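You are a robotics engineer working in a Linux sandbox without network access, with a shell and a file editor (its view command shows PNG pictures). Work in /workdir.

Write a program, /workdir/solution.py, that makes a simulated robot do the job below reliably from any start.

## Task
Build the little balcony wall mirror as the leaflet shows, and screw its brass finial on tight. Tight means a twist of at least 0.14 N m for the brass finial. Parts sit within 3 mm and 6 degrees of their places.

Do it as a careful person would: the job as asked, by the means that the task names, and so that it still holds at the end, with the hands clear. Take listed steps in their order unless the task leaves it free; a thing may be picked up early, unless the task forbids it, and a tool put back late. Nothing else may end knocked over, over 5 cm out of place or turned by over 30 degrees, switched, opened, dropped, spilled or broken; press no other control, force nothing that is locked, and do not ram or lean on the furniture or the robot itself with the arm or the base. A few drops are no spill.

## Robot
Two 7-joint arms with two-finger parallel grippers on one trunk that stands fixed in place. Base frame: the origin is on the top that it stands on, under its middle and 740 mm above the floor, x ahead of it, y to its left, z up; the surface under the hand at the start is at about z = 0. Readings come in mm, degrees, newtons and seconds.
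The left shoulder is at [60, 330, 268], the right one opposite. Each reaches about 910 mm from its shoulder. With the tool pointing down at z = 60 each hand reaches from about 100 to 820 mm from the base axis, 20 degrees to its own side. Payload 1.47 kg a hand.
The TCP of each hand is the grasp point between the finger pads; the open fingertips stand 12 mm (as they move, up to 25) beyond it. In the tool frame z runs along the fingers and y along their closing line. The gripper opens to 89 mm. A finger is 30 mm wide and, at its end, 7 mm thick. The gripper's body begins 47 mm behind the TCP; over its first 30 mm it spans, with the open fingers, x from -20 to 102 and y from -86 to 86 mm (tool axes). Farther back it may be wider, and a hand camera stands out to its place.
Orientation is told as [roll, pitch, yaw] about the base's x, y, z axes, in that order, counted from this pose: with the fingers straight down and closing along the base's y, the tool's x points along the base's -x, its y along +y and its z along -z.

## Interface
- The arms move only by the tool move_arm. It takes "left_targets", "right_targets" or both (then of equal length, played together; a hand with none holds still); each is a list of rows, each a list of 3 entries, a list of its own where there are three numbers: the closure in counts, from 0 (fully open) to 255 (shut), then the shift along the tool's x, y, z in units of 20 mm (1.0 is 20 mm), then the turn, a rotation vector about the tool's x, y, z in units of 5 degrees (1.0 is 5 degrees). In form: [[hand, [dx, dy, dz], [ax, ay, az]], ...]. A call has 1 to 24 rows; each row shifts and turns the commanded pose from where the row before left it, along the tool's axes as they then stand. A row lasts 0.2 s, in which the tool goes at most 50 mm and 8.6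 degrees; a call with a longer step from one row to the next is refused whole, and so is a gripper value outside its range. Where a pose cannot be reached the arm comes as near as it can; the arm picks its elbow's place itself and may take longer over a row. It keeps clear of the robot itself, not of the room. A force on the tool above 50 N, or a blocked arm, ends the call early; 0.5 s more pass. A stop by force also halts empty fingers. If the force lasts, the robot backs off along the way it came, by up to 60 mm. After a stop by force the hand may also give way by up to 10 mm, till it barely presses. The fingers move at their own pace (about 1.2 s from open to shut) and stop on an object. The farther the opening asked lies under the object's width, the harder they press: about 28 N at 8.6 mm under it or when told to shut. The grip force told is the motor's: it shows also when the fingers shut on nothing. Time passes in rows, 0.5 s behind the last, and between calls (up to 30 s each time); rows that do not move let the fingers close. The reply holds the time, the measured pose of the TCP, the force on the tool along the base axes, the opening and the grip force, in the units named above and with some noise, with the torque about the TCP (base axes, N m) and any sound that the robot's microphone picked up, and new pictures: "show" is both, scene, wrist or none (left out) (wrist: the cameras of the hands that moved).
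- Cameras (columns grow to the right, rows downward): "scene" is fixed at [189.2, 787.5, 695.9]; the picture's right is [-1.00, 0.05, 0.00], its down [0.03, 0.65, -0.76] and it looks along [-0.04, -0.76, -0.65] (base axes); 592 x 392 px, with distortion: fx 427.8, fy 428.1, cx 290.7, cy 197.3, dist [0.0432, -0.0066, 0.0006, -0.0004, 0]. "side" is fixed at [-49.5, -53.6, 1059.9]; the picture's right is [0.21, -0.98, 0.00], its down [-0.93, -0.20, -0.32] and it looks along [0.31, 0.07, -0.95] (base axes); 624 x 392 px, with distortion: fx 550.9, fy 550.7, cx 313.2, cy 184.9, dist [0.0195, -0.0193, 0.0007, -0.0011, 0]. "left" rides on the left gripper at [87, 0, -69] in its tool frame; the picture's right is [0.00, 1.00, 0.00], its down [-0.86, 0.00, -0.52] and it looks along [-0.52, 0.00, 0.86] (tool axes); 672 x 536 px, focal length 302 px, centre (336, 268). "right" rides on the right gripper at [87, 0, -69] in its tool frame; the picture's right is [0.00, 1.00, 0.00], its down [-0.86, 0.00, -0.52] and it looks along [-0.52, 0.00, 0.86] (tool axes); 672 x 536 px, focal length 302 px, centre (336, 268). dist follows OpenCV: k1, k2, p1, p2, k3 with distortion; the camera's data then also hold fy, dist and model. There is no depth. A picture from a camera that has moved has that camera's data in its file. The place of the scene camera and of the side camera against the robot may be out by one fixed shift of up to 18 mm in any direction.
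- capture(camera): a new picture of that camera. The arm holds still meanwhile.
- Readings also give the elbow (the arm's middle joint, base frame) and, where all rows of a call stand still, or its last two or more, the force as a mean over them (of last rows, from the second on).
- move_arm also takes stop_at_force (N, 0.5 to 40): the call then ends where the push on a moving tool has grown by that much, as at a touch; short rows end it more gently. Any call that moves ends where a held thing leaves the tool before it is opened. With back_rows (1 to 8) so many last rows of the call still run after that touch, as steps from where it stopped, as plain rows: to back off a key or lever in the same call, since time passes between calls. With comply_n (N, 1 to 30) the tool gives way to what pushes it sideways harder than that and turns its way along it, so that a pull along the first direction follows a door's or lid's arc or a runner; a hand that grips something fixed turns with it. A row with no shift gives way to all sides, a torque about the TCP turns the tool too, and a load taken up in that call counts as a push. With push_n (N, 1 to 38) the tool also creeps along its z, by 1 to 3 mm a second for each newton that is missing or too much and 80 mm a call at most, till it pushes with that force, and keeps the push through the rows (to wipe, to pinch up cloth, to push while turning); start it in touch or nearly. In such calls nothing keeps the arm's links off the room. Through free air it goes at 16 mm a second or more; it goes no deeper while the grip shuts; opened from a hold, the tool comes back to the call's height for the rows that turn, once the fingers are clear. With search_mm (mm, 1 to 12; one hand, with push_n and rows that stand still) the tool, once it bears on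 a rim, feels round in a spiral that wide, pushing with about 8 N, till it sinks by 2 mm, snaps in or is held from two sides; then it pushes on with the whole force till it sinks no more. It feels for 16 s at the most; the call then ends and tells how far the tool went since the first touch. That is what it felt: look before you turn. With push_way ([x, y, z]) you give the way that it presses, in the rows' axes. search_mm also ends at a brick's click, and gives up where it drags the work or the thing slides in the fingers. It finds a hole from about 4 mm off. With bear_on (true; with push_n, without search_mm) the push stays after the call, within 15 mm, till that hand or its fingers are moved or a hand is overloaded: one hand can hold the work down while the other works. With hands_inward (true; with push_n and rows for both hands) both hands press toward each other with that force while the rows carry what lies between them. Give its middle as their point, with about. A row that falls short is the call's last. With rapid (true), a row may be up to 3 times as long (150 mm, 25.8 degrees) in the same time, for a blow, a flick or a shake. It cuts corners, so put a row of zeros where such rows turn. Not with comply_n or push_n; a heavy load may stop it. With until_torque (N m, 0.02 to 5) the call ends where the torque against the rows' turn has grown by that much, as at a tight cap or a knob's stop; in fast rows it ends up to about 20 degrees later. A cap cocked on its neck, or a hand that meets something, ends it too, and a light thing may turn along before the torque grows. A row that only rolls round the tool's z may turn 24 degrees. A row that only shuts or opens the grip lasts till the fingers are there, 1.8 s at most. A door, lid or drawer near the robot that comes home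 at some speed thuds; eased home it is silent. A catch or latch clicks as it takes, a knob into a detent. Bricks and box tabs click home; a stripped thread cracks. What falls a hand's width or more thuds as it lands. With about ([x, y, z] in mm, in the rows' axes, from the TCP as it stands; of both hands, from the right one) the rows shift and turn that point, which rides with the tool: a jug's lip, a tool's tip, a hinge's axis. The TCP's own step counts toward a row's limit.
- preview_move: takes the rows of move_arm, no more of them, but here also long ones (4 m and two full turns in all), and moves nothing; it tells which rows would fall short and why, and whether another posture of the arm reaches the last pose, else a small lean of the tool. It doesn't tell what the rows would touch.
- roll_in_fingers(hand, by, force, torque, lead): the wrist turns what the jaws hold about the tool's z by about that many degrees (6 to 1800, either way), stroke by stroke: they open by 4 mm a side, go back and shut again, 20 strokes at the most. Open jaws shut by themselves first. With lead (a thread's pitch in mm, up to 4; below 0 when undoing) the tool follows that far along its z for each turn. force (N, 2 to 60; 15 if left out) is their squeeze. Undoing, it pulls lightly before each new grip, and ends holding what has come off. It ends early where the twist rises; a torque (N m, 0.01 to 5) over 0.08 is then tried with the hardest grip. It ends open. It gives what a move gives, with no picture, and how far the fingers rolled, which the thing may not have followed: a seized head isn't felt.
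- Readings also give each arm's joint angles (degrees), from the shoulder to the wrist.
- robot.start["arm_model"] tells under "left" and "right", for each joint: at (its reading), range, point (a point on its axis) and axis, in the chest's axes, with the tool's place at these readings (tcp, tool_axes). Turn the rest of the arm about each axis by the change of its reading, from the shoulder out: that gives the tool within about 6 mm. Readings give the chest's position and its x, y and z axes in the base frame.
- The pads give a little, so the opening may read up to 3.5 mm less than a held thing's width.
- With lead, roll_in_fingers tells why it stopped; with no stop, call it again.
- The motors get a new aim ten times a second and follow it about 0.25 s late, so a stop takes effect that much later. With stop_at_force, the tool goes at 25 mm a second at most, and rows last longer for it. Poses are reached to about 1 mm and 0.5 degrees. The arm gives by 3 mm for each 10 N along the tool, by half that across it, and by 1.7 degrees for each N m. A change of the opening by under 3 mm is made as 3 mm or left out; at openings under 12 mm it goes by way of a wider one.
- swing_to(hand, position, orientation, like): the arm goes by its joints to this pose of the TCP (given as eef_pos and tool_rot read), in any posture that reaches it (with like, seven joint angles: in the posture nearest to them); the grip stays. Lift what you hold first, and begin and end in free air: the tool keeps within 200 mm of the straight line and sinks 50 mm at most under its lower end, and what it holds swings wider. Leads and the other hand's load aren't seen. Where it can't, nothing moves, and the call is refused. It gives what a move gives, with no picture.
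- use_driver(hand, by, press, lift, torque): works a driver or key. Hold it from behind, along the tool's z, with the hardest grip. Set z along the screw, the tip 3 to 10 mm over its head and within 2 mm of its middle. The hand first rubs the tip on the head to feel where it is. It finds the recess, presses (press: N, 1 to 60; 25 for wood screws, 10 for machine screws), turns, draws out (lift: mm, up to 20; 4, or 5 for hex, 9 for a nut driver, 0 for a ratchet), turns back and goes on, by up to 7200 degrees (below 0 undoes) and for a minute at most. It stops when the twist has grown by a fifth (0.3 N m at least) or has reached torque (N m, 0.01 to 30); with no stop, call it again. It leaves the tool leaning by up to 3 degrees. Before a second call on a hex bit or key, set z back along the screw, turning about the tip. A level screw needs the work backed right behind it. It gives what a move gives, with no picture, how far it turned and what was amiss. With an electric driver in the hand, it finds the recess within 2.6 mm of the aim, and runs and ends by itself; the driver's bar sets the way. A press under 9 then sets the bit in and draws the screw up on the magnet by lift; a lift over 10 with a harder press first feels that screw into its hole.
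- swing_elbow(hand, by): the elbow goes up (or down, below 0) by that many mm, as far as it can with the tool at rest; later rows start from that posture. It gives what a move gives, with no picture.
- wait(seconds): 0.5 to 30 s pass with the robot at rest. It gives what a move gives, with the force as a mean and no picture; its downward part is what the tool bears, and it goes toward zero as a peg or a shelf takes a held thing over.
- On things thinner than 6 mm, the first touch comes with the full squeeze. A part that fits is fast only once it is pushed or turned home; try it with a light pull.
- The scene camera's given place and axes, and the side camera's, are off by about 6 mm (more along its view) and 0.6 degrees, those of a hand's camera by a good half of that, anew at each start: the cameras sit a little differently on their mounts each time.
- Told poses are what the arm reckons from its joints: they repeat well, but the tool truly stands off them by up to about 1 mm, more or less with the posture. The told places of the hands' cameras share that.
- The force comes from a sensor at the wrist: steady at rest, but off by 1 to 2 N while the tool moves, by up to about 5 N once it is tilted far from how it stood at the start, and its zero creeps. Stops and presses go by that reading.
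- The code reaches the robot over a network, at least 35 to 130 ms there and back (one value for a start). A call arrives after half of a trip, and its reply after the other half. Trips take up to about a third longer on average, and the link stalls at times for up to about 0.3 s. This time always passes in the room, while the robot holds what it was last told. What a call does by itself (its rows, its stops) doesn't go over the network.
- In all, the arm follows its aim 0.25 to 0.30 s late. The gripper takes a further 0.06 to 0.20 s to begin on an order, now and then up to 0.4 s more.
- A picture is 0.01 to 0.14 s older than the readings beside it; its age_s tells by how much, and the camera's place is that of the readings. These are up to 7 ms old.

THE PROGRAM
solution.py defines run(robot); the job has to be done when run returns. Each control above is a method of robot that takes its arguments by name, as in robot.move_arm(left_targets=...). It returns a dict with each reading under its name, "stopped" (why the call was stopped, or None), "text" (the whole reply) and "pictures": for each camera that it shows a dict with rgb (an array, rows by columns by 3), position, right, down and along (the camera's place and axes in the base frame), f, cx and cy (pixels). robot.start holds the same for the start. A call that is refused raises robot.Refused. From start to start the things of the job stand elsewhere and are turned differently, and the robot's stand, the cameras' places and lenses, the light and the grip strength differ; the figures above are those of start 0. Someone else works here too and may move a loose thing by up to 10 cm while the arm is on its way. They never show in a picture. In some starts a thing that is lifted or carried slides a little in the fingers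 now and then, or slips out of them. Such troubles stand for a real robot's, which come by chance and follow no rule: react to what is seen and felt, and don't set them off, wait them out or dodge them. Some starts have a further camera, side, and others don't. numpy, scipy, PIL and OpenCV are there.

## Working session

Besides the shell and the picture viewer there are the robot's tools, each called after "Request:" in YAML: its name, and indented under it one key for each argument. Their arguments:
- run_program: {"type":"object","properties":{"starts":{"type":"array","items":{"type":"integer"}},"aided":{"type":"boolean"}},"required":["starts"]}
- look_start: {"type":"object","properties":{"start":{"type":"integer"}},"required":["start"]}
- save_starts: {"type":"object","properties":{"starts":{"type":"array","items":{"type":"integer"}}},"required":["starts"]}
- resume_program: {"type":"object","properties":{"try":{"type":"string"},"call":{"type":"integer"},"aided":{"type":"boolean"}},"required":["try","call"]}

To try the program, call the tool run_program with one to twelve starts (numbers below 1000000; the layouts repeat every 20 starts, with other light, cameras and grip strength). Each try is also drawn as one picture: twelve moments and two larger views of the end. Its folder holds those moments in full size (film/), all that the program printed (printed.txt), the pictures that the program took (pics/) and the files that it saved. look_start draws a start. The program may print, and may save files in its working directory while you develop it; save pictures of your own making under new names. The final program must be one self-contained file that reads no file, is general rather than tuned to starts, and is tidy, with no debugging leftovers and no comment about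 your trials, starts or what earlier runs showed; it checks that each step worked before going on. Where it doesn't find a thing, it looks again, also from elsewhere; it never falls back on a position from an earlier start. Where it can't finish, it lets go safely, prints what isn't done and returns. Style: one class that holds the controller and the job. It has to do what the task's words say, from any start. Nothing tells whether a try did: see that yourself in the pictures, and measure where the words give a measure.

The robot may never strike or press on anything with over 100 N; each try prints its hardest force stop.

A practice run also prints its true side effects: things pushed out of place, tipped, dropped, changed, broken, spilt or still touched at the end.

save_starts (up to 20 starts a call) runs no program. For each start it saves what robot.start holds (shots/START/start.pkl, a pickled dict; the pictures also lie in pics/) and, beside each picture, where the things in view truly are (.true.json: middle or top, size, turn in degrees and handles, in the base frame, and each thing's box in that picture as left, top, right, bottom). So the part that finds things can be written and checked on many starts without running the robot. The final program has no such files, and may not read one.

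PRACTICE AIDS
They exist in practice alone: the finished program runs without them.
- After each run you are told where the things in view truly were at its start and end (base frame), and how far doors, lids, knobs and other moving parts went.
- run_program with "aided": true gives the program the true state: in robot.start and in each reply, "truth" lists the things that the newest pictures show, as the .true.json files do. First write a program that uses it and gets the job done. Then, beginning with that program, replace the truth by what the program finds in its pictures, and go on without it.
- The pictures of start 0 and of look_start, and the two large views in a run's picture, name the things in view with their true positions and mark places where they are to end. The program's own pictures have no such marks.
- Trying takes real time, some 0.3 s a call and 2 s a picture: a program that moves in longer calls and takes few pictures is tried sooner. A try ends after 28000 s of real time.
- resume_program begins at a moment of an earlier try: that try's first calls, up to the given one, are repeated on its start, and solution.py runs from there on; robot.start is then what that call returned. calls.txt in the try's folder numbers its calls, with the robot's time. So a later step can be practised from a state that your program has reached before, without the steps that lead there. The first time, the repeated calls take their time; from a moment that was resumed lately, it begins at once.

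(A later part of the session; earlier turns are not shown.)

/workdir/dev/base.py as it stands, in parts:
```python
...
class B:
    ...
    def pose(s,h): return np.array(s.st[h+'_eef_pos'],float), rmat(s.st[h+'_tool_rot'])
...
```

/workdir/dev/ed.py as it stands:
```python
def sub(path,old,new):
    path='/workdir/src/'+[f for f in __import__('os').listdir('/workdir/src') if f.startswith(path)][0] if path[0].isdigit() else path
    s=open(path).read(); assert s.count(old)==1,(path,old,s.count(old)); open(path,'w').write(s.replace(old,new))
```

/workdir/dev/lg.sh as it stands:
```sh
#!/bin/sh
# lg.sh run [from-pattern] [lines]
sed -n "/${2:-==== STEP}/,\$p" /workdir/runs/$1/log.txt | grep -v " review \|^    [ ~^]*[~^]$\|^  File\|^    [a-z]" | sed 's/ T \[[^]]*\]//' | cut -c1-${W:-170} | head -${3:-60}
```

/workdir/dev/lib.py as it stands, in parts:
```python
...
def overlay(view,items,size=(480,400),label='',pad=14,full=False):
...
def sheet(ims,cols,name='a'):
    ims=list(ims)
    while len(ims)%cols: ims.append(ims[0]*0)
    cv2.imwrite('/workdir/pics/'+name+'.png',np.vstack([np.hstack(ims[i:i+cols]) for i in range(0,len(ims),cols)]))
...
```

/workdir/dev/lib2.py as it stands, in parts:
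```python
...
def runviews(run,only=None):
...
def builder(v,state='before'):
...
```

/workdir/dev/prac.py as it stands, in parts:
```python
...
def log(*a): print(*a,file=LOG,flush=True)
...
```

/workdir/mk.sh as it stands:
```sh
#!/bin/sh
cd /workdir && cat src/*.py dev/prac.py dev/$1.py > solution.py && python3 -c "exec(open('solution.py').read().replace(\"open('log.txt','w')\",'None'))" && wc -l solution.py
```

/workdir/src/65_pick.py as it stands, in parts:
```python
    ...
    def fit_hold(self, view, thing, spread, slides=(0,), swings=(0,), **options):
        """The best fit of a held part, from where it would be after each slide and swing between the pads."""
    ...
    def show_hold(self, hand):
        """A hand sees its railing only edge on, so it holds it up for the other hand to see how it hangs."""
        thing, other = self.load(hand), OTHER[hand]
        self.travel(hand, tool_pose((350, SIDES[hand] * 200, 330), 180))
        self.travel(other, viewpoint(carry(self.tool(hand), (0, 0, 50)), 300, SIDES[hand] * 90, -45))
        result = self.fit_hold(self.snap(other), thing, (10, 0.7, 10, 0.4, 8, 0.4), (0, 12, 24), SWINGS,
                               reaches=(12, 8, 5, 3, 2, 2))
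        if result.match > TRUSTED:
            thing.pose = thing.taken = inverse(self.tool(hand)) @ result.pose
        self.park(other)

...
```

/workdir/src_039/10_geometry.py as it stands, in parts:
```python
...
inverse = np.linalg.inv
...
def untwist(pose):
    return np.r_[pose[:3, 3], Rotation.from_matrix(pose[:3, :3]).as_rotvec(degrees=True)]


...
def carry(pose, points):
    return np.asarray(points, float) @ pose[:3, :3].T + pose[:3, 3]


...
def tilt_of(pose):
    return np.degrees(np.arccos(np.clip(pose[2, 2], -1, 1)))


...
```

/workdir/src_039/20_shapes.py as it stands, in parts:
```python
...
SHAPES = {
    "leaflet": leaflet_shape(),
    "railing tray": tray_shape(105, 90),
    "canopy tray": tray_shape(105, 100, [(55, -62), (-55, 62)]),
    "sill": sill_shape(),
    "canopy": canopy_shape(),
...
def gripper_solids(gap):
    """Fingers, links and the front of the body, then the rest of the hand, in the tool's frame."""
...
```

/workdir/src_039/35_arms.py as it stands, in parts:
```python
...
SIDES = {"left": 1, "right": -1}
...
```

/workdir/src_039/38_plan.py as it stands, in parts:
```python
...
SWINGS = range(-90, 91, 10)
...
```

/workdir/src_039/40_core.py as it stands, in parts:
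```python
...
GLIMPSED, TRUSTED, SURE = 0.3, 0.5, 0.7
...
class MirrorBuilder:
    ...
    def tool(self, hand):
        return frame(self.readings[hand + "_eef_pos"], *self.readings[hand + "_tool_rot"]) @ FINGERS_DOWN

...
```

View /workdir/pics/a.png

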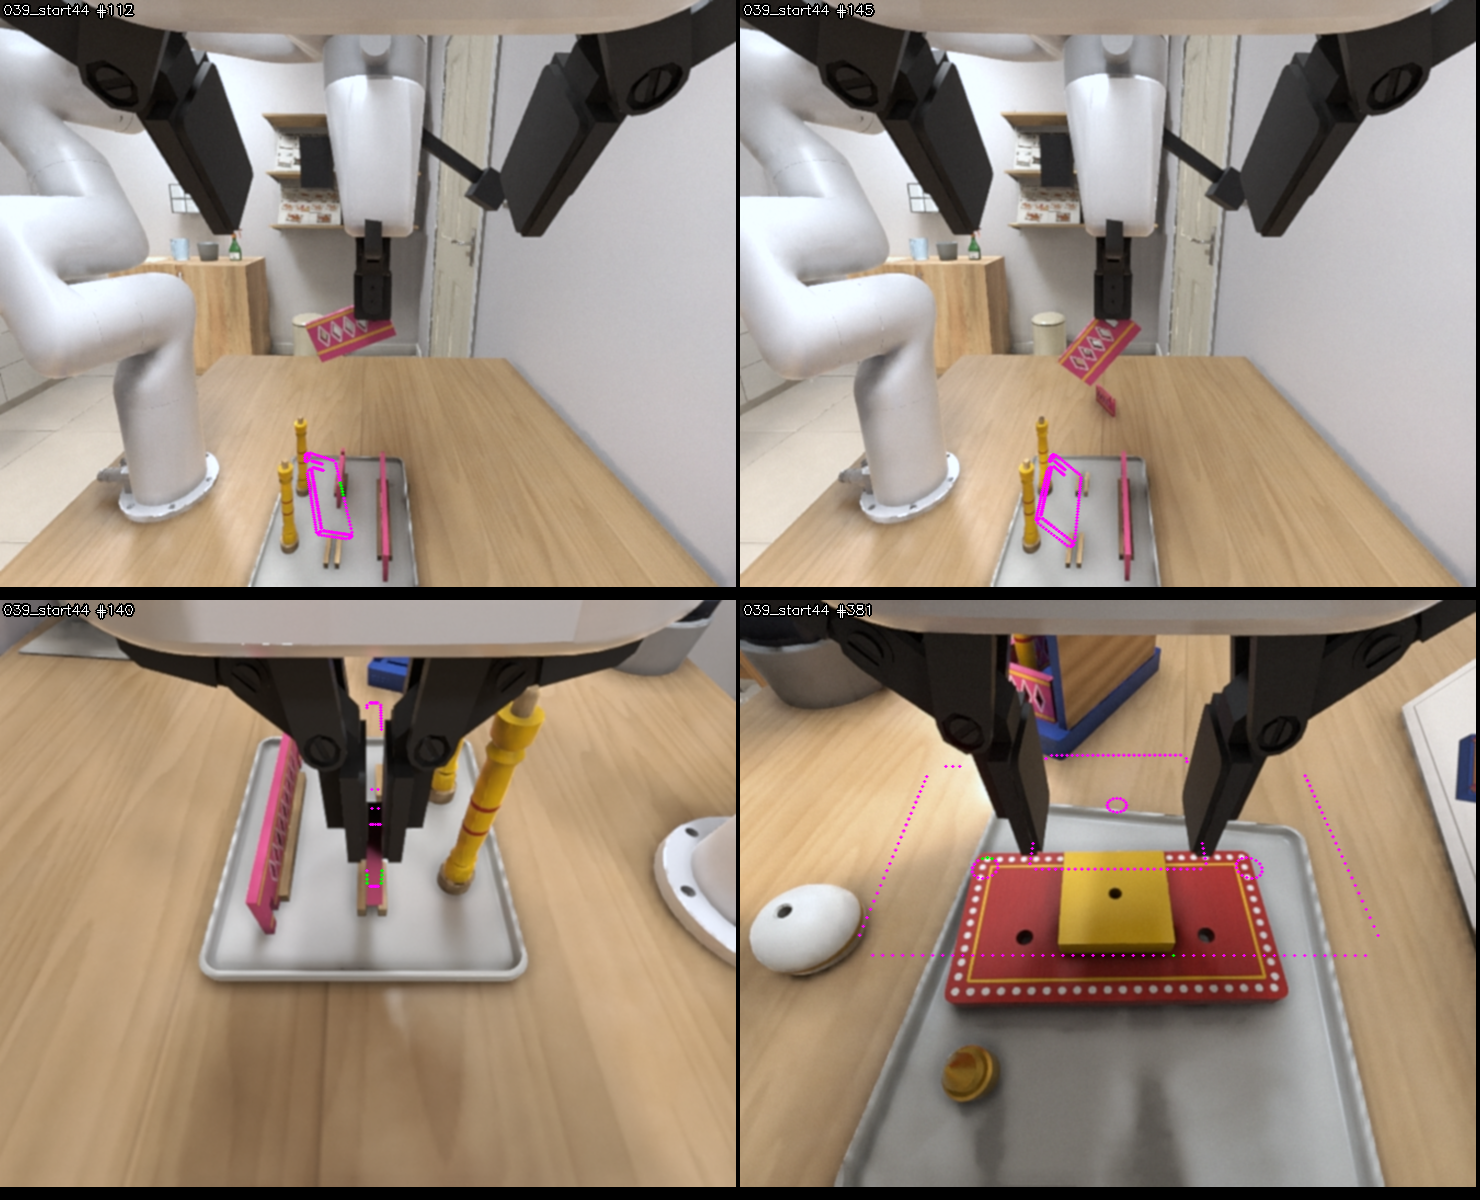

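```bash
cd /workdir && cat dev/lib2.py | head -70
```

```text
import glob,pickle,sys,time
exec(compile(''.join(open(f).read() for f in sorted(glob.glob('/workdir/src/*.py'))),'all_src','exec'))
exec('def overlay'+open('/workdir/dev/lib.py').read().split('def overlay')[1].split('def loadview')[0])
np.set_printoptions(precision=2,suppress=True,linewidth=170)
def runviews(run,only=None):
    run=glob.glob('/workdir/runs/'+run)[0]
    V=pickle.load(open(run+'/views.pkl','rb')); out={}
    F=sorted((f for f in glob.glob(run+'/pics/*.png') if not f.split('/')[-1].startswith('000')),key=lambda f:int(f.split('/')[-1].split('_')[0]))
    if len(F)!=len(V): print('count mismatch',len(F),len(V))
    for (n,d),f in zip(V.items(),F[-len(V):] if len(F)>len(V) else F):
        if only is not None and n not in only: continue
        im=cv2.imread(f)
        if im is None: continue
        rgb=im[...,::-1]
        out[n]=Record(**d,rgb=rgb,n=n,image=cv2.GaussianBlur(np.float32(rgb*d['gains']),(0,0),0.6),run=run.split('/')[-1])
    return out
def builder(v,state='before'):
    st=pickle.load(open('/workdir/shots/0/start.pkl','rb'))
    b=MirrorBuilder(Record(start=st)); b.readings.update(getattr(v,'readings',{}))
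    if not hasattr(v,'readings'):
        o=OTHER[v.hand]; b.readings[o+'_eef_pos']=[300,SIDES[o]*480,440]; b.readings[o+'_joint angles']=joints_for(b.arms[o],tool_pose((300,SIDES[o]*480,440),180))
    if state:
        L=getattr(v,state,v.before)
        sill=[p for k,p,c,t in L if k=='sill']
        for k,p,c,t in L:
            b.things.append(Record(kind=k,pose=inverse(v.tool)@p if c in SIDES else inverse(sill[0])@p if c else p,carrier=c,trust=t,lead=0.0))
    return b
def show(b,v,things,size=(480,400),label='',**k):
    return overlay(v,[(b.shape_of(t.kind),b.place_of(t),b.blockers(v,[t])) for t in things],size,label,**k)
```

```bash
cd /workdir && cat > dev/t46.py <<'E'
exec(open('/workdir/dev/lib2.py').read())
V=runviews('039_start44',[112,145]); ims=[]
for n,v in V.items():
    b=builder(v,'before')
    th=[t for t in b.things if t.carrier in SIDES][0]
    P=[p for k,p,c,t in v.before if c in SIDES][0]
    th.hand=th.carrier; th.pose=th.taken=inverse(b.tool(th.hand))@P
    print(n,[ (x['name'],x['centre'],x.get('tilt')) for x in v.truth if 'short' in x['name']])
    for sp,re in (((10, 0.7, 10, 0.4, 8, 0.4),(12, 8, 5, 3, 2, 2)),((10, 2, 10, 1, 8, 1),(12, 8, 5, 3, 2, 2))):
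        r=b.fit_hold(v,th,sp,(0,12,24),SWINGS,reaches=re)
        print(n,'m%.2f s%.2f hits %.0f'%(r.match,r.seen,r.hits),untwist(inverse(b.tool(th.hand))@r.pose@inverse(th.pose)),tilt_of(r.pose),carry(r.pose,SHAPES[th.kind].middle),r.change)
        ims.append(overlay(v,[(SHAPES[th.kind],r.pose,[(b.tool(th.hand),gripper_solids(13)[0])])],(700,560),str(n)))
sheet(ims,2)
E
python3 dev/t46.py
```

```text
112 [('short railing', [309.0, 324.0, 24.0], 0), ('short railing', [332.0, 199.0, 293.0], 22)]
112 m0.55 s0.64 hits 58 [ 0.65 -0.26  3.71  0.07 -3.69  0.  ] 21.885274685073103 [332.25 200.21 293.6 ] [-5.74 -0.27 -7.08  0.07 26.31  0.02  0.18]
112 m0.55 s0.64 hits 58 [ 0.43 -1.35  4.13  0.2  -3.59  0.15] 21.98658402429763 [332.09 201.42 293.14] [-0.61 -1.41  4.1   0.17 16.41  0.19  0.27]
145 [('short railing', [338.0, 200.0, 279.0], 51), ('short railing', [340.0, 530.0, 19.0], 0)]
145 m0.45 s0.66 hits 59 [-16.05  -0.24  14.45   0.05  50.86   0.08] 50.72231807096677 [338.08 200.27 279.37] [-7.38 -0.23 -2.92  0.06 20.86  0.07  0.26]
145 m0.47 s0.67 hits 62 [-16.1   -1.31  14.92  -0.01  50.86   0.25] 50.72740848855537 [338.03 201.33 278.91] [-3.16 -1.28  8.76  0.07 10.86  0.23  0.34]
```

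View /workdir/pics/a.png

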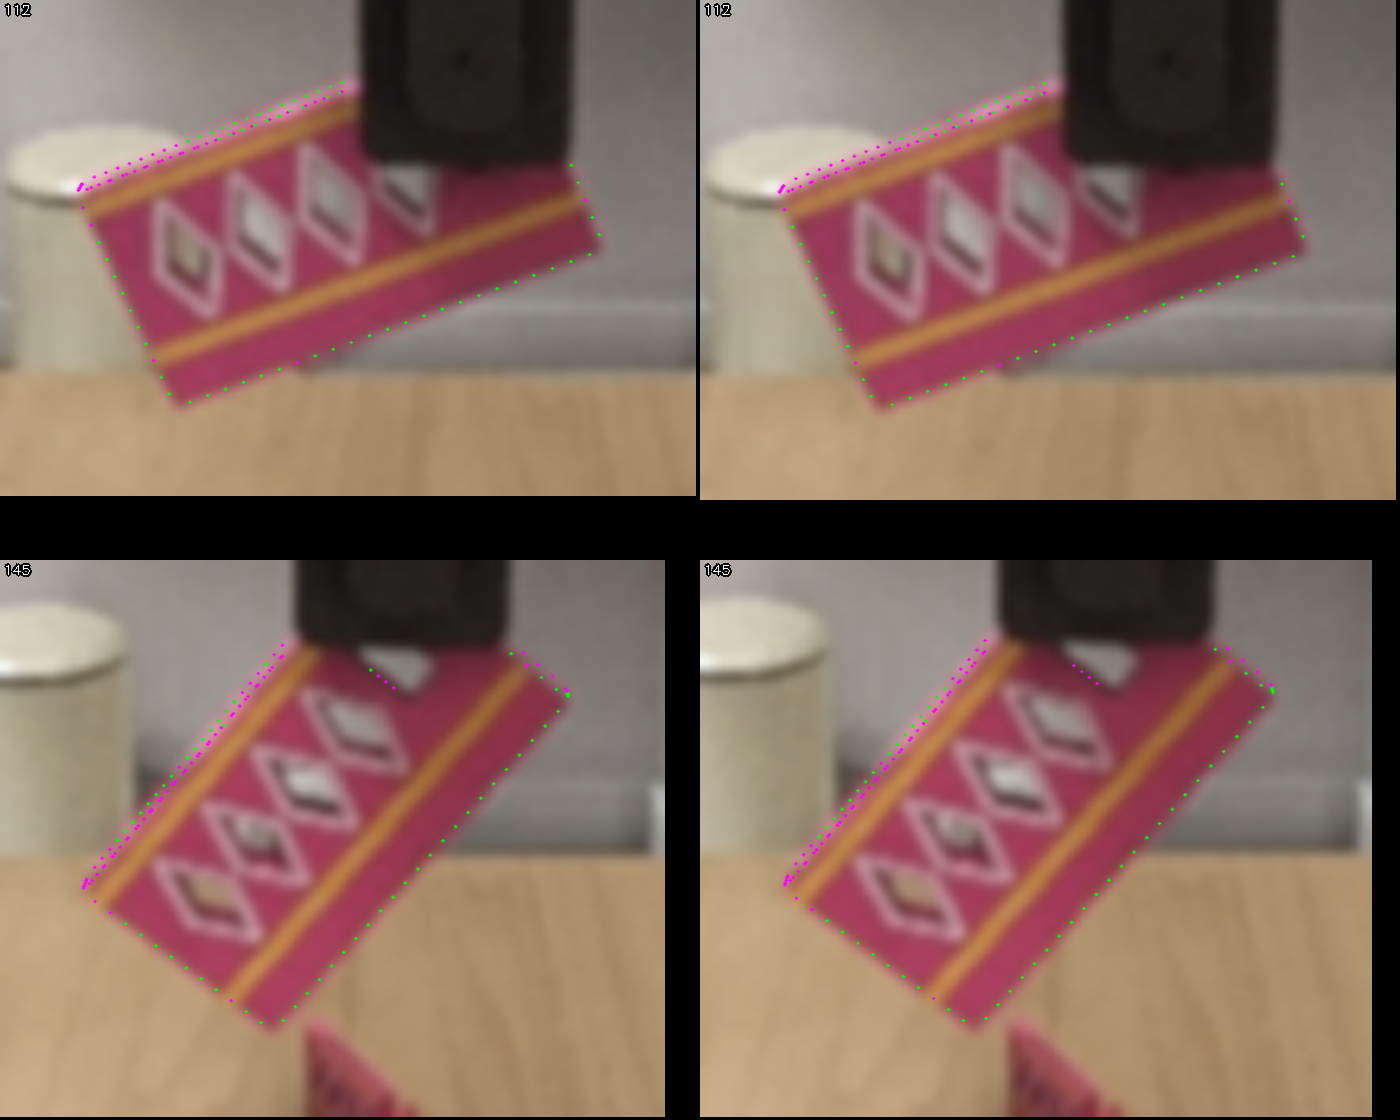

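```bash
cd /workdir && python3 - <<'E'
exec(open('dev/ed.py').read())
sub('65',"""        if result.match > TRUSTED:
            thing.pose = thing.taken""","""        if result.match > GLIMPSED:
            thing.pose = thing.taken""")
E
python3 - <<'E'
import glob,re,collections
C=collections.Counter(); n=0
for f in sorted(glob.glob('/workdir/runs/0[2-3]*/log.txt')):
    L=open(f).read().split('\n'); 
    if not any('STEP 0' in l for l in L): continue
    n+=1; step=None; ev=[]
    for l in L:
        m=re.match('==== STEP (\d) (.*) t\d',l)
        if m: step=m.group(2)
        if 'left the tool' in l or 'slipped out' in l: ev.append(step); C[step]+=1
    if ev: print(f.split('/')[3],ev)
print(n,C)
E
```

```text
029_start1 ['finial', 'finial', 'finial', 'finial']
032_start18 ['finial', 'finial']
036_start18 ['finial']
036_start20 ['finial']
036_start39 ['long railing', 'finial']
038_start42 ['finial']
038_start43 ['short railing']
038_start55 ['finial']
038_start59 ['finial']
039_start44 ['canopy', 'canopy']
039_start55 ['finial']
039_start57 ['finial']
50 Counter({'finial': 14, 'canopy': 2, 'long railing': 1, 'short railing': 1})<stdin>:8: SyntaxWarning: invalid escape sequence '\d'
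```

```bash
cd /workdir && W=230 dev/lg.sh 036_start39 "STEP 2" 32; grep -n -B6 -A3 "left the tool" runs/038_start43/log.txt | cut -c1-200 | head -30
```

```text
==== STEP 2 long railing t155
plan left seat long railing [368.  292.4   4.9] y79.3 t0.2 0.7s 4 previews cost 4.9 tool [374.4 326.6  50.4] hd -101 lean -10 local [-34.7   0.   45.4]
#128 hold long railing m0.96 s1.00 m0.96 s1.00  [0.0, -0.6, -0.0, -0.2, 0.2, -0.2] gap 6.0
   #131 t171 swing_to {} -> [354.8 139.6 141.7] F [0.3 0.6 0.4] gap 0.0 | stopped (left hand): the held thing left the tool; the commanded pose is now the measured one | 
SETBACK #131 RuntimeError: the left hand is stopped on its way | add add insert line_up travel swing
==== STEP 2 long railing t175
plan left seat long railing [365.2 162.4  -0.2] y90.3 t0.5 0.4s 4 previews cost 5.4 tool [365.1 119.2  45.3] hd -270 lean -0 local [-43.    0.   45.7]
#156 hold long railing m0.81 s0.88 m0.91 s0.87  [0.2, 0.4, -0.0, 0.1, -0.4, -0.2] gap 6.0
#162 hold long railing m0.78 s0.88 m0.84 s0.92  [0.1, 0.0, 0.0, -0.1, 0.2, 0.0] gap 6.0
#162 sill True 0.85 [0.13, 0.42, -0.16, 0.1, -0.21, -0.06] z-0.06
#165 hold long railing m0.78 s0.88 m0.85 s0.89  [-0.0, 0.0, -0.0, 0.1, -0.0, -0.0] gap 6.0
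#165 sill True 0.87 [-0.12, -0.1, 0.11, 0.02, 0.03, -0.05] z0.05
PRESS long railing short 12.6 at [300.0, -46.9, 73.8] F [0.0, -0.2, 1.0] #169
PRESS long railing short 12.6 at [300.7, -47.8, 73.8] F [-0.2, 0.3, 0.4] #172
PRESS long railing short 12.8 at [300.1, -46.8, 74.0] F [0.0, 0.1, 0.3] #175
PRESS long railing short 12.7 at [300.6, -47.1, 73.9] F [0.0, -0.3, 0.6] #178
PRESS long railing short 12.7 at [300.2, -47.4, 73.9] F [-0.4, 0.1, 0.7] #181
PRESS long railing short 12.6 at [300.7, -46.3, 73.8] F [-0.5, 0.1, 1.1] #184
#185 hold long railing m0.72 s0.88 m0.77 s0.83  [-0.1, -0.1, -0.0, -0.1, -0.0, -0.0] gap 6.0
PRESS long railing short 12.9 at [299.3, -46.9, 74.1] F [0.0, 0.4, 0.8] #188
PRESS long railing short 12.8 at [300.1, -48.0, 74.0] F [-0.3, 0.1, 0.5] #191
PRESS long railing short 12.8 at [300.3, -46.3, 74.0] F [-0.2, 0.1, 0.2] #194
PRESS long railing short 12.4 at [301.0, -47.3, 73.6] F [-0.3, 0.1, 0.5] #197
PRESS long railing short 12.5 at [299.9, -47.6, 73.7] F [-0.4, 0.1, 0.7] #200
PRESS long railing short 12.5 at [300.7, -46.6, 73.7] F [-0.3, -0.1, 0.6] #203
PRESS long railing short 12.7 at [299.8, -46.7, 73.9] F [-0.3, -0.2, 0.3] #206
PRESS long railing short 12.6 at [301.3, -46.8, 73.8] F [-0.2, 0.2, 0.4] #209
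PRESS long railing short 12.5 at [300.1, -47.5, 73.7] F [-0.1, 0.0, 0.3] #212
PRESS long railing short 12.8 at [301.6, -48.3, 74.0] F [-0.5, 0.0, 0.6] #215
PRESS long railing short 13.0 at [300.2, -48.2, 74.2] F [-0.2, 0.2, 0.8] #218
PRESS long railing short 12.6 at [300.7, -45.6, 73.8] F [-0.6, 0.2, 0.9] #221
#222 hold long railing m0.75 s0.88 m0.76 s0.82  [0.0, 0.0, 0.0, 0.0, -0.0, 0.0] gap 6.0
205-#591 sill False 0.08 [0.0, -0.0, 0.0, -0.0, 0.0, 0.0] z-0.16
206-#593 sill False 0.00 [0.0, -0.0, 0.0, -0.0, 0.0, 0.0] z-0.16
207-SETBACK #612 RuntimeError: the sill is nowhere to be seen | add add insert line_up locate
208-==== STEP 0 short railing t841
209-#613 hold short railing m0.39 s1.00 m0.62 s1.00  [-1.4, -0.0, 3.3, -0.2, 7.4, -0.1] gap 6.0
210-leads_on True [220. 550.   0.] y-120.1 t0.0 0.1s
211:   #618 t850 swing_to {} -> [377.5 598.3 379.3] F [ 0.6  2.1 -5.2] gap 0.0 | stopped (left hand): the held thing left the tool; the commanded pose is now the measured one | heard: thud, thud
212-SETBACK #618 RuntimeError: the left hand is stopped on its way | add add fetch set_aside travel swing
213-==== STEP 0 short railing t850
214-plan left seat short railing [377.1 473.8  -0.6] y120.7 t0.1 0.1s 4 previews cost 2.6 tool [382.3 465.2  45.1] hd -239 lean -0 local [-10.    0.   45.7]
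```

```bash
cd /workdir && for r in 036_start18 036_start20 036_start39 038_start42 038_start55 038_start59 039_start55 039_start57 032_start18; do echo == $r; sed -n '/STEP 7/,$p' runs/$r/log.txt | grep -v " review " | grep -B7 "left the tool" | grep "left the tool\|hold fin\|cost" | cut -c1-190; done
```

```text
== 036_start18
plan right land finial [ 127.1 -234.6    9.2] y-41.8 t89.9 0.6s 9 previews cost 29.1 tool [ 139.9 -244.2   31.6] hd -132 lean -30 local [ 10. -20.  16.]
#335 hold finial m0.98 s1.00 m0.97 s1.00  [-0.9, -0.6, -0.4, 0.1, -0.0, -0.1] gap 31.5
#336 hold finial m0.98 s1.00 m0.98 s1.00  [0.0, 0.0, 0.0, -0.0, 0.0, -0.0] gap 31.5
   #339 t417 swing_to {} -> [ 331.3 -564.4  109.2] F [0.  0.4 0. ] gap 0.0 | stopped (right hand): the held thing left the tool; the commanded pose is now the measured one | heard: thud
== 036_start20
plan right land finial [ 114.4 -173.5    9.8] y-151.4 t90.0 1.4s 4 previews cost 27.1 tool [ 104.6 -178.8   33.1] hd -151 lean -15 local [-23.3   0.   11.1]
plan left land finial [ 114.4 -173.5    9.8] y-151.4 t90.0 1.0s 5 previews cost 28.1 tool [ 110.1 -175.9   33.4] hd -151 lean -30 local [-23.6   0.    4.9]
   #316 t371 move_arm {} -> [ 104.9 -179.    47.5] F [0.7 0.7 0.6] gap 0.0 | stopped in row 4 (right hand): the held thing left the tool; the commanded pose is now the measured one | 
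== 036_start39
plan right land finial [ 348.2 -527.5    9.1] y-119.6 t89.9 1.6s 4 previews cost 16.2 tool [ 339.9 -542.2   30.6] hd 60 lean 0 local [21.5  0.  17. ]
#502 hold finial m0.85 s1.00 m0.87 s1.00  [-0.3, 0.3, 0.0, -0.0, 0.1, -0.2] gap 19.5
#503 hold finial m0.85 s1.00 m0.84 s1.00  [-0.0, 0.0, -0.0, -0.0, 0.0, -0.1] gap 19.5
   #507 t603 swing_to {} -> [ 297.  -511.6   73.9] F [-1.  -0.1  1.5] gap 0.0 | stopped (right hand): the held thing left the tool; the commanded pose is now the measured one | 
== 038_start42
plan right land finial [ 132.1 -146.9    9.2] y-119.0 t90.0 2.0s 4 previews cost 27.9 tool [ 133.6 -144.3   30.7] hd 61 lean 0 local [21.5  0.  -3. ]
plan left land finial [ 132.1 -146.9    9.2] y-119.0 t90.0 1.1s 10 previews cost 24.4 tool [ 133.6 -144.3   30.7] hd -119 lean -0 local [-21.5   0.   -3. ]
#345 hold finial m0.68 s1.00 m0.79 s1.00  [-1.4, -0.4, -1.1, 0.0, 3.2, -0.0] gap 20.9
#346 hold finial m0.81 s1.00 m0.81 s1.00  [-0.1, 0.0, 0.0, 0.0, 0.0, -0.0] gap 20.9
   #350 t419 swing_to {} -> [419.2 136.8 141. ] F [1.1 1.6 0.2] gap 0.0 | stopped (left hand): the held thing left the tool; the commanded pose is now the measured one | head pan, tilt: [14.
== 038_start55
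plan right land finial [186.9 -20.3  13.1] y94.4 t111.9 1.6s 4 previews cost 22.2 tool [186.5 -15.   34.2] hd -86 lean -22 local [21.5  0.  -3. ]
plan left land finial [186.9 -20.3  13.1] y94.4 t111.9 1.5s 7 previews cost 24.4 tool [185.9  -6.9  33.2] hd -266 lean -8 local [-23.6   0.    4.9]
#403 hold finial m0.82 s1.00 m0.82 s1.00  [0.1, -0.5, 0.1, 0.0, 0.1, 0.0] gap 19.9
#404 hold finial m0.76 s1.00 m0.78 s1.00  [-0.0, 0.0, -0.0, -0.0, -0.0, -0.0] gap 19.9
   #407 t512 swing_to {} -> [193.   -5.6 102.7] F [-0.3  0.2 -0.2] gap 0.0 | stopped (right hand): the held thing left the tool; the commanded pose is now the measured one | 
== 038_start59
plan right land finial [  87.8 -191.    10.1] y-59.7 t90.1 1.3s 4 previews cost 28.4 tool [  97.  -204.1   32.5] hd -150 lean -30 local [ 10. -20.  16.]
#322 hold finial m0.97 s1.00 m0.97 s1.00  [-0.5, 0.6, -0.2, -0.1, -0.0, 0.1] gap 31.7
#323 hold finial m0.97 s1.00 m0.97 s1.00  [0.0, -0.0, 0.0, -0.0, -0.0, 0.0] gap 31.7
   #326 t416 swing_to {} -> [ 244.3 -234.3   95.9] F [-0.1  0.6 -0.4] gap 0.0 | stopped (right hand): the held thing left the tool; the commanded pose is now the measured one | 
== 039_start55
plan right land finial [ 122.3 -218.3    9.4] y33.9 t89.9 1.7s 6 previews cost 34.4 tool [ 129.  -213.9   31.2] hd -146 lean -30 local [21.9  0.   8.1]
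#317 hold finial m0.79 s1.00 m0.79 s1.00  [-0.4, -0.2, -0.3, -0.1, 0.1, -0.1] gap 20.7
#318 hold finial m0.77 s1.00 m0.78 s1.00  [-0.0, 0.0, -0.0, 0.0, 0.0, 0.0] gap 20.7
   #324 t416 move_arm {'stop_at_force': 6} -> [173.7 -13.4  47.6] F [-0.3  1.4  1. ] gap 0.0 | stopped in row 3 (right hand): the held thing left the tool; the commanded pose is now the meas
== 039_start57
plan right land finial [ 224.3 -359.9   17.7] y157.5 t112.2 0.8s 4 previews cost 39.9 tool [ 216.7 -356.8   36.9] hd -23 lean 23 local [20.9  0.   0.3]
#307 hold finial m0.85 s1.00 m0.85 s1.00  [0.0, -0.4, 0.2, -0.1, -0.1, 0.1] gap 20.1
#308 hold finial m0.90 s1.00 m0.90 s1.00  [-0.0, -0.0, -0.0, -0.0, 0.0, 0.0] gap 20.1
   #311 t365 swing_to {} -> [ 239.3 -425.5  102.6] F [-0.1  0.4  0.1] gap 0.0 | stopped (right hand): the held thing left the tool; the commanded pose is now the measured one | 
== 032_start18
plan right land finial [ 129.6 -235.1    9.9] y-42.4 t90.1 2.0s 9 previews cost 28.4 tool [ 142.4 -244.9   32.2] hd -132 lean -30 local [ 10. -20.  16.]
#439 hold finial m0.98 s1.00 m0.98 s1.00  [-1.0, -0.2, -0.5, 0.1, -0.0, -0.1] gap 31.5
#440 hold finial m0.97 s1.00 m0.98 s1.00  [0.0, 0.0, 0.0, -0.0, 0.0, -0.0] gap 31.5
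   #444 t569 move_arm {'stop_at_force': 6} -> [ 369.7 -560.6   46.8] F [ 0.1 -0.1  0.7] gap 0.0 | stopped in row 3 (right hand): the held thing left the tool; the commanded pose is now the m
plan right seat finial [ 376.  -623.2   -0.8] y16.0 t0.2 0.9s 4 previews cost 11.0 tool [ 376.  -623.1   26.1] hd -89 lean -0 local [ 0.  0. 27.]
plan right land finial [ 388.3 -650.6   -0.3] y13.0 t0.1 7.2s 4 previews cost 9.3 tool [ 393.7 -642.1   28.2] hd -122 lean -0 local [-10.    0.   28.5]
#559 hold finial m0.01 s1.00 m0.01 s1.00 wide0.27 [0.0, 0.0, -0.0, 0.0, 0.0, -0.0] gap 19.9
   #560 t749 move_arm {'stop_at_force': 10} -> [ 393.2 -642.    88.4] F [0.7 0.4 0.1] gap 0.0 | stopped in row 1 (right hand): the held thing left the tool; the commanded pose is now the mea
```

```bash
cd /workdir && ./mk.sh run_a && rm -rf src_039 && cp -r src src_040
```

```text
1972 solution.py
```

Request:
run_program:
  starts: [60,61,62,63,64,65,66,67,68,69,70,71]
  aided: true

```text
start 60: the program ran to its end; ended at 1208 s after 1007 calls; force stops 0; side effects: none; picture: runs/040_start60/film.png
truly, at the start (base frame, mm): mirror wall sill middle [303.0, 3.0, 88.0], turned 111.0 degrees; short railing middle [266.0, 381.0, 24.0], turned -91.0 degrees; short railing middle [264.0, 285.0, 24.0], turned -91.0 degrees; long railing middle [325.0, 332.0, 24.0], turned -91.0 degrees; turned pillar middle [213.0, 375.0, 66.0], turned -91.0 degrees; turned pillar middle [211.0, 295.0, 66.0], turned -91.0 degrees; red canopy middle [356.0, -262.0, 16.0], turned -91.0 degrees; white dome middle [247.0, -237.0, 19.0], turned 76.0 degrees; brass finial middle [101.0, -181.0, 10.0], turned -151.0 degrees; balcony mirror leaflet middle [589.0, -231.0, 133.0], turned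 -95.0 degrees; canopy tray middle [317.0, -262.0, 7.0], turned -91.0 degrees; railing tray middle [270.0, 333.0, 8.0], turned -91.0 degrees
truly, at the end (base frame, mm): mirror wall sill middle [303.0, 5.0, 88.0], turned 112.0 degrees; short railing middle [283.0, 68.0, 30.0], turned -158.0 degrees; short railing middle [332.0, -54.0, 30.0], turned -158.0 degrees; long railing middle [329.0, 16.0, 30.0], turned -68.0 degrees; turned pillar middle [292.0, 51.0, 68.0], turned -50.0 degrees; turned pillar middle [326.0, -35.0, 68.0], turned -108.0 degrees; red canopy middle [299.0, 3.0, 129.0], turned 112.0 degrees; white dome middle [292.0, 1.0, 154.0], turned -71.0 degrees; brass finial middle [292.0, 1.0, 183.0], turned 84.0 degrees
Setback: the short railing does not go into its slot.
Setback: the short railing does not go into its slot.
The mirror is built and its finial is tight.

start 61: the program ran to its end; ended at 953 s after 807 calls; force stops 0; side effects: none; picture: runs/040_start61/film.png
truly, at the start (base frame, mm): mirror wall sill middle [255.0, 125.0, 88.0], turned 40.0 degrees; short railing middle [311.0, 471.0, 24.0], turned -90.0 degrees; short railing middle [312.0, 375.0, 24.0], turned -90.0 degrees; long railing middle [371.0, 423.0, 24.0], turned -90.0 degrees; turned pillar middle [258.0, 463.0, 66.0], turned -90.0 degrees; turned pillar middle [258.0, 383.0, 66.0], turned -90.0 degrees; red canopy middle [349.0, -150.0, 16.0], turned -90.0 degrees; white dome middle [242.0, -87.0, 19.0], turned 47.0 degrees; brass finial middle [122.0, -172.0, 10.0], turned 62.0 degrees; balcony mirror leaflet middle [536.0, -101.0, 133.0], turned -87.0 degrees; canopy tray middle [310.0, -150.0, 7.0], turned -90.0 degrees
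truly, at the end (base frame, mm): mirror wall sill middle [256.0, 144.0, 88.0], turned 32.0 degrees; short railing middle [315.0, 174.0, 30.0], turned 121.0 degrees; short railing middle [203.0, 105.0, 30.0], turned 121.0 degrees; long railing middle [271.0, 119.0, 30.0], turned -149.0 degrees; turned pillar middle [220.0, 114.0, 68.0], turned -35.0 degrees; turned pillar middle [299.0, 162.0, 68.0], turned 48.0 degrees; red canopy middle [254.0, 147.0, 129.0], turned 31.0 degrees; white dome middle [251.0, 153.0, 154.0], turned 173.0 degrees; brass finial middle [250.0, 153.0, 183.0], turned -133.0 degrees
The mirror is built and its finial is tight.

start 62: the program ran to its end; ended at 797 s after 653 calls; force stops 0; side effects: none; picture: runs/040_start62/film.png
truly, at the start (base frame, mm): mirror wall sill middle [255.0, 89.0, 88.0], turned 79.0 degrees; short railing middle [251.0, 412.0, 24.0], turned -101.0 degrees; short railing middle [233.0, 318.0, 24.0], turned -101.0 degrees; long railing middle [300.0, 353.0, 24.0], turned -101.0 degrees; turned pillar middle [197.0, 414.0, 66.0], turned -101.0 degrees; turned pillar middle [182.0, 335.0, 66.0], turned -101.0 degrees; red canopy middle [304.0, -222.0, 16.0], turned -91.0 degrees; white dome middle [39.0, -208.0, 14.0], turned 51.0 degrees; brass finial middle [122.0, -161.0, 10.0], turned -119.0 degrees; balcony mirror leaflet middle [492.0, -254.0, 133.0], turned -94.0 degrees
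truly, at the end (base frame, mm): mirror wall sill middle [252.0, 86.0, 88.0], turned 76.0 degrees; short railing middle [241.0, 21.0, 30.0], turned 166.0 degrees; short railing middle [273.0, 149.0, 30.0], turned 166.0 degrees; long railing middle [280.0, 79.0, 30.0], turned 76.0 degrees; turned pillar middle [247.0, 40.0, 68.0], turned 169.0 degrees; turned pillar middle [269.0, 129.0, 68.0], turned -133.0 degrees; red canopy middle [248.0, 87.0, 129.0], turned 76.0 degrees; white dome middle [241.0, 89.0, 154.0], turned -18.0 degrees; brass finial middle [241.0, 89.0, 183.0], turned 2.0 degrees
The mirror is built and its finial is tight.

start 63: the program ran to its end; ended at 786 s after 649 calls; force stops 0; side effects: none; picture: runs/040_start63/film.png
truly, at the start (base frame, mm): mirror wall sill middle [288.0, -112.0, 88.0], turned -9.0 degrees; short railing middle [297.0, 276.0, 24.0], turned -100.0 degrees; short railing middle [281.0, 181.0, 24.0], turned -100.0 degrees; long railing middle [348.0, 218.0, 24.0], turned -100.0 degrees; turned pillar middle [244.0, 277.0, 66.0], turned -100.0 degrees; turned pillar middle [230.0, 198.0, 66.0], turned -100.0 degrees; red canopy middle [349.0, -350.0, 16.0], turned -90.0 degrees; white dome middle [175.0, -386.0, 14.0], turned -127.0 degrees; brass finial middle [257.0, -361.0, 15.0], turned 31.0 degrees; balcony mirror leaflet middle [587.0, -346.0, 133.0], turned -86.0 degrees; canopy tray middle [310.0, -350.0, 7.0], turned -90.0 degrees; railing tray middle [294.0, 228.0, 8.0], turned -100.0 degrees
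truly, at the end (base frame, mm): mirror wall sill middle [289.0, -118.0, 88.0], turned -8.0 degrees; short railing middle [354.0, -133.0, 30.0], turned 81.0 degrees; short railing middle [223.0, -114.0, 30.0], turned 82.0 degrees; long railing middle [285.0, -147.0, 30.0], turned 172.0 degrees; turned pillar middle [334.0, -131.0, 68.0], turned 163.0 degrees; turned pillar middle [243.0, -119.0, 68.0], turned -5.0 degrees; red canopy middle [290.0, -114.0, 129.0], turned -8.0 degrees; white dome middle [291.0, -107.0, 154.0], turned -134.0 degrees; brass finial middle [291.0, -107.0, 183.0], turned -178.0 degrees
The mirror is built and its finial is tight.

start 64: the program ran to its end; ended at 827 s after 697 calls; force stops 0; side effects: none; picture: runs/040_start64/film.png
truly, at the start (base frame, mm): mirror wall sill middle [235.0, 5.0, 88.0], turned -115.0 degrees; short railing middle [309.0, 324.0, 24.0], turned -91.0 degrees; short railing middle [308.0, 228.0, 24.0], turned -91.0 degrees; long railing middle [369.0, 276.0, 24.0], turned -91.0 degrees; turned pillar middle [256.0, 317.0, 66.0], turned -91.0 degrees; turned pillar middle [255.0, 237.0, 66.0], turned -91.0 degrees; red canopy middle [298.0, -227.0, 16.0], turned 7.0 degrees; white dome middle [140.0, -251.0, 14.0], turned -164.0 degrees; brass finial middle [248.0, -305.0, 21.0], turned -90.0 degrees; railing tray middle [314.0, 276.0, 8.0], turned -91.0 degrees; balcony mirror leaflet middle [590.0, -204.0, 133.0], turned -98.0 degrees; canopy tray middle [310.0, -250.0, 7.0], turned -90.0 degrees
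truly, at the end (base frame, mm): mirror wall sill middle [231.0, 5.0, 88.0], turned -115.0 degrees; short railing middle [255.0, 67.0, 30.0], turned -25.0 degrees; short railing middle [198.0, -52.0, 30.0], turned -25.0 degrees; long railing middle [205.0, 17.0, 30.0], turned -115.0 degrees; turned pillar middle [205.0, -33.0, 68.0], turned -84.0 degrees; turned pillar middle [244.0, 50.0, 68.0], turned -114.0 degrees; red canopy middle [235.0, 4.0, 129.0], turned -116.0 degrees; white dome middle [241.0, 0.0, 154.0], turned -65.0 degrees; brass finial middle [241.0, 1.0, 183.0], turned -55.0 degrees
Setback: the short railing does not go into its slot.
Setback: the short railing does not go into its slot.
The mirror is built and its finial is tight.

start 65: the program ran to its end; ended at 776 s after 653 calls; force stops 0; side effects: none; picture: runs/040_start65/film.png
truly, at the start (base frame, mm): mirror wall sill middle [267.0, 106.0, 88.0], turned -175.0 degrees; short railing middle [270.0, 367.0, 24.0], turned -85.0 degrees; short railing middle [278.0, 272.0, 24.0], turned -85.0 degrees; long railing middle [334.0, 324.0, 24.0], turned -85.0 degrees; turned pillar middle [218.0, 355.0, 66.0], turned -85.0 degrees; turned pillar middle [224.0, 275.0, 66.0], turned -85.0 degrees; red canopy middle [349.0, -250.0, 16.0], turned -90.0 degrees; white dome middle [118.0, -194.0, 14.0], turned -102.0 degrees; brass finial middle [248.0, -305.0, 21.0], turned -90.0 degrees; balcony mirror leaflet middle [592.0, -224.0, 133.0], turned -96.0 degrees; canopy tray middle [310.0, -250.0, 7.0], turned -90.0 degrees; railing tray middle [279.0, 320.0, 8.0], turned -85.0 degrees
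truly, at the end (base frame, mm): mirror wall sill middle [260.0, 106.0, 88.0], turned -179.0 degrees; short railing middle [326.0, 113.0, 30.0], turned -89.0 degrees; short railing middle [194.0, 110.0, 30.0], turned -89.0 degrees; long railing middle [259.0, 135.0, 30.0], turned 1.0 degrees; turned pillar middle [306.0, 114.0, 68.0], turned -52.0 degrees; turned pillar middle [214.0, 112.0, 68.0], turned 26.0 degrees; red canopy middle [260.0, 102.0, 129.0], turned -179.0 degrees; white dome middle [260.0, 95.0, 154.0], turned 16.0 degrees; brass finial middle [260.0, 95.0, 183.0], turned -42.0 degrees
Setback: the left hand cannot come down to the seat of the short railing.
Setback: the left hand finds no way to the seat of the short railing.
The mirror is built and its finial is tight.

start 66: the program ran to its end; ended at 824 s after 630 calls; force stops 0; side effects: none; picture: runs/040_start66/film.png
truly, at the start (base frame, mm): mirror wall sill middle [233.0, 60.0, 88.0], turned -156.0 degrees; short railing middle [264.0, 485.0, 24.0], turned -90.0 degrees; short railing middle [264.0, 389.0, 24.0], turned -90.0 degrees; long railing middle [324.0, 436.0, 24.0], turned -90.0 degrees; turned pillar middle [211.0, 477.0, 66.0], turned -90.0 degrees; turned pillar middle [211.0, 397.0, 66.0], turned -90.0 degrees; red canopy middle [299.0, -150.0, 16.0], turned -90.0 degrees; white dome middle [204.0, -105.0, 19.0], turned -90.0 degrees; brass finial middle [116.0, -88.0, 10.0], turned -7.0 degrees; balcony mirror leaflet middle [520.0, -133.0, 133.0], turned -89.0 degrees; canopy tray middle [260.0, -150.0, 7.0], turned -90.0 degrees
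truly, at the end (base frame, mm): mirror wall sill middle [231.0, 58.0, 88.0], turned -158.0 degrees; short railing middle [168.0, 38.0, 30.0], turned -68.0 degrees; short railing middle [291.0, 87.0, 30.0], turned -68.0 degrees; long railing middle [220.0, 85.0, 30.0], turned -158.0 degrees; turned pillar middle [271.0, 82.0, 68.0], turned 118.0 degrees; turned pillar middle [186.0, 48.0, 68.0], turned 20.0 degrees; red canopy middle [233.0, 54.0, 129.0], turned -158.0 degrees; white dome middle [235.0, 48.0, 154.0], turned 39.0 degrees; brass finial middle [235.0, 48.0, 183.0], turned 95.0 degrees
The mirror is built and its finial is tight.

start 67: the program ran to its end; ended at 858 s after 716 calls; force stops 0; side effects: none; picture: runs/040_start67/film.png
truly, at the start (base frame, mm): mirror wall sill middle [333.0, 62.0, 88.0], turned 73.0 degrees; short railing middle [304.0, 351.0, 24.0], turned -103.0 degrees; short railing middle [282.0, 257.0, 24.0], turned -103.0 degrees; long railing middle [352.0, 290.0, 24.0], turned -103.0 degrees; turned pillar middle [251.0, 355.0, 66.0], turned -103.0 degrees; turned pillar middle [232.0, 277.0, 66.0], turned -103.0 degrees; red canopy middle [353.0, -187.0, 16.0], turned -90.0 degrees; white dome middle [39.0, -141.0, 14.0], turned -75.0 degrees; brass finial middle [59.0, -231.0, 10.0], turned -71.0 degrees; railing tray middle [298.0, 303.0, 8.0], turned -103.0 degrees; balcony mirror leaflet middle [549.0, -224.0, 133.0], turned -93.0 degrees; canopy tray middle [314.0, -187.0, 7.0], turned -90.0 degrees
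truly, at the end (base frame, mm): mirror wall sill middle [334.0, 63.0, 88.0], turned 71.0 degrees; short railing middle [360.0, 123.0, 30.0], turned 161.0 degrees; short railing middle [317.0, -1.0, 30.0], turned 161.0 degrees; long railing middle [361.0, 53.0, 30.0], turned -109.0 degrees; turned pillar middle [325.0, 17.0, 68.0], turned -165.0 degrees; turned pillar middle [355.0, 104.0, 68.0], turned -114.0 degrees; red canopy middle [330.0, 64.0, 129.0], turned 71.0 degrees; white dome middle [323.0, 67.0, 154.0], turned -144.0 degrees; brass finial middle [323.0, 66.0, 183.0], turned -51.0 degrees
The mirror is built and its finial is tight.

start 68: the program ran to its end; ended at 940 s after 785 calls; force stops 0; side effects: none; picture: runs/040_start68/film.png
truly, at the start (base frame, mm): mirror wall sill middle [209.0, 34.0, 88.0], turned -103.0 degrees; short railing middle [216.0, 325.0, 24.0], turned -90.0 degrees; short railing middle [216.0, 229.0, 24.0], turned -90.0 degrees; long railing middle [276.0, 277.0, 24.0], turned -90.0 degrees; turned pillar middle [163.0, 317.0, 66.0], turned -90.0 degrees; turned pillar middle [163.0, 237.0, 66.0], turned -90.0 degrees; red canopy middle [299.0, -250.0, 16.0], turned -90.0 degrees; white dome middle [204.0, -205.0, 19.0], turned -90.0 degrees; brass finial middle [67.0, -214.0, 10.0], turned -168.0 degrees; balcony mirror leaflet middle [534.0, -229.0, 133.0], turned -80.0 degrees; railing tray middle [221.0, 277.0, 8.0], turned -90.0 degrees; canopy tray middle [260.0, -250.0, 7.0], turned -90.0 degrees
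truly, at the end (base frame, mm): mirror wall sill middle [214.0, 27.0, 88.0], turned -105.0 degrees; short railing middle [192.0, -35.0, 30.0], turned -15.0 degrees; short railing middle [226.0, 93.0, 30.0], turned -15.0 degrees; long railing middle [186.0, 35.0, 30.0], turned -105.0 degrees; turned pillar middle [196.0, -15.0, 68.0], turned 87.0 degrees; turned pillar middle [219.0, 74.0, 68.0], turned 17.0 degrees; red canopy middle [218.0, 27.0, 129.0], turned -105.0 degrees; white dome middle [225.0, 25.0, 154.0], turned 41.0 degrees; brass finial middle [225.0, 25.0, 183.0], turned -149.0 degrees
Setback: the left hand falls short.
The mirror is built and its finial is tight.

start 69: the program ran to its end; ended at 804 s after 681 calls; force stops 0; side effects: none; picture: runs/040_start69/film.png
truly, at the start (base frame, mm): mirror wall sill middle [258.0, 0.0, 88.0], turned 12.0 degrees; short railing middle [288.0, 469.0, 24.0], turned -80.0 degrees; short railing middle [304.0, 374.0, 24.0], turned -80.0 degrees; long railing middle [355.0, 432.0, 24.0], turned -80.0 degrees; turned pillar middle [237.0, 452.0, 66.0], turned -80.0 degrees; turned pillar middle [250.0, 373.0, 66.0], turned -80.0 degrees; red canopy middle [339.0, -192.0, 16.0], turned -90.0 degrees; white dome middle [228.0, -118.0, 19.0], turned 12.0 degrees; brass finial middle [154.0, -189.0, 10.0], turned 140.0 degrees; balcony mirror leaflet middle [570.0, -166.0, 133.0], turned -102.0 degrees; railing tray middle [301.0, 422.0, 8.0], turned -80.0 degrees; canopy tray middle [300.0, -192.0, 7.0], turned -90.0 degrees
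truly, at the end (base frame, mm): mirror wall sill middle [255.0, -2.0, 88.0], turned 11.0 degrees; short railing middle [321.0, 6.0, 30.0], turned 102.0 degrees; short railing middle [191.0, -20.0, 30.0], turned 102.0 degrees; long railing middle [261.0, -31.0, 30.0], turned -169.0 degrees; turned pillar middle [302.0, 0.0, 68.0], turned 10.0 degrees; turned pillar middle [211.0, -18.0, 68.0], turned 139.0 degrees; red canopy middle [255.0, 2.0, 129.0], turned 11.0 degrees; white dome middle [253.0, 9.0, 154.0], turned 56.0 degrees; brass finial middle [253.0, 8.0, 183.0], turned -29.0 degrees
The mirror is built and its finial is tight.

start 70: the program ran to its end; ended at 959 s after 792 calls; force stops 0; side effects: none; picture: runs/040_start70/film.png
truly, at the start (base frame, mm): mirror wall sill middle [251.0, 0.0, 88.0], turned 121.0 degrees; short railing middle [282.0, 384.0, 24.0], turned -79.0 degrees; short railing middle [300.0, 290.0, 24.0], turned -79.0 degrees; long railing middle [350.0, 348.0, 24.0], turned -79.0 degrees; turned pillar middle [231.0, 366.0, 66.0], turned -79.0 degrees; turned pillar middle [247.0, 287.0, 66.0], turned -79.0 degrees; red canopy middle [349.0, -250.0, 16.0], turned -90.0 degrees; white dome middle [254.0, -205.0, 19.0], turned -90.0 degrees; brass finial middle [171.0, -197.0, 10.0], turned -111.0 degrees; balcony mirror leaflet middle [563.0, -248.0, 133.0], turned -84.0 degrees; railing tray middle [296.0, 338.0, 8.0], turned -79.0 degrees; canopy tray middle [310.0, -250.0, 7.0], turned -90.0 degrees
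truly, at the end (base frame, mm): mirror wall sill middle [243.0, 1.0, 88.0], turned 118.0 degrees; short railing middle [216.0, 61.0, 30.0], turned -152.0 degrees; short railing middle [279.0, -55.0, 30.0], turned -152.0 degrees; long railing middle [269.0, 14.0, 30.0], turned -62.0 degrees; turned pillar middle [228.0, 45.0, 68.0], turned -46.0 degrees; turned pillar middle [272.0, -36.0, 68.0], turned -116.0 degrees; red canopy middle [240.0, -1.0, 129.0], turned 118.0 degrees; white dome middle [234.0, -4.0, 154.0], turned 118.0 degrees; brass finial middle [234.0, -4.0, 183.0], turned -97.0 degrees
Setback: the short railing lies in the fingers in no known way.
Setback: the left hand is stopped on its way.
The mirror is built and its finial is tight.

start 71: the program ran to its end; ended at 782 s after 681 calls; force stops 0; side effects: none; picture: runs/040_start71/film.png
truly, at the start (base frame, mm): mirror wall sill middle [265.0, 66.0, 88.0], turned -162.0 degrees; short railing middle [287.0, 371.0, 24.0], turned -102.0 degrees; short railing middle [266.0, 277.0, 24.0], turned -102.0 degrees; long railing middle [335.0, 311.0, 24.0], turned -102.0 degrees; turned pillar middle [233.0, 374.0, 66.0], turned -102.0 degrees; turned pillar middle [216.0, 296.0, 66.0], turned -102.0 degrees; red canopy middle [350.0, -204.0, 16.0], turned -90.0 degrees; white dome middle [160.0, -156.0, 14.0], turned 112.0 degrees; brass finial middle [91.0, -161.0, 10.0], turned 42.0 degrees; balcony mirror leaflet middle [572.0, -155.0, 133.0], turned -88.0 degrees; canopy tray middle [311.0, -204.0, 7.0], turned -90.0 degrees; railing tray middle [281.0, 323.0, 8.0], turned -102.0 degrees
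truly, at the end (base frame, mm): mirror wall sill middle [264.0, 67.0, 88.0], turned -163.0 degrees; short railing middle [199.0, 53.0, 30.0], turned -74.0 degrees; short railing middle [325.0, 91.0, 30.0], turned -73.0 degrees; long railing middle [255.0, 95.0, 30.0], turned -163.0 degrees; turned pillar middle [217.0, 61.0, 68.0], turned 8.0 degrees; turned pillar middle [305.0, 87.0, 68.0], turned -61.0 degrees; red canopy middle [265.0, 63.0, 129.0], turned -164.0 degrees; white dome middle [267.0, 56.0, 154.0], turned 165.0 degrees; brass finial middle [267.0, 57.0, 183.0], turned 129.0 degrees
The mirror is built and its finial is tight.
```

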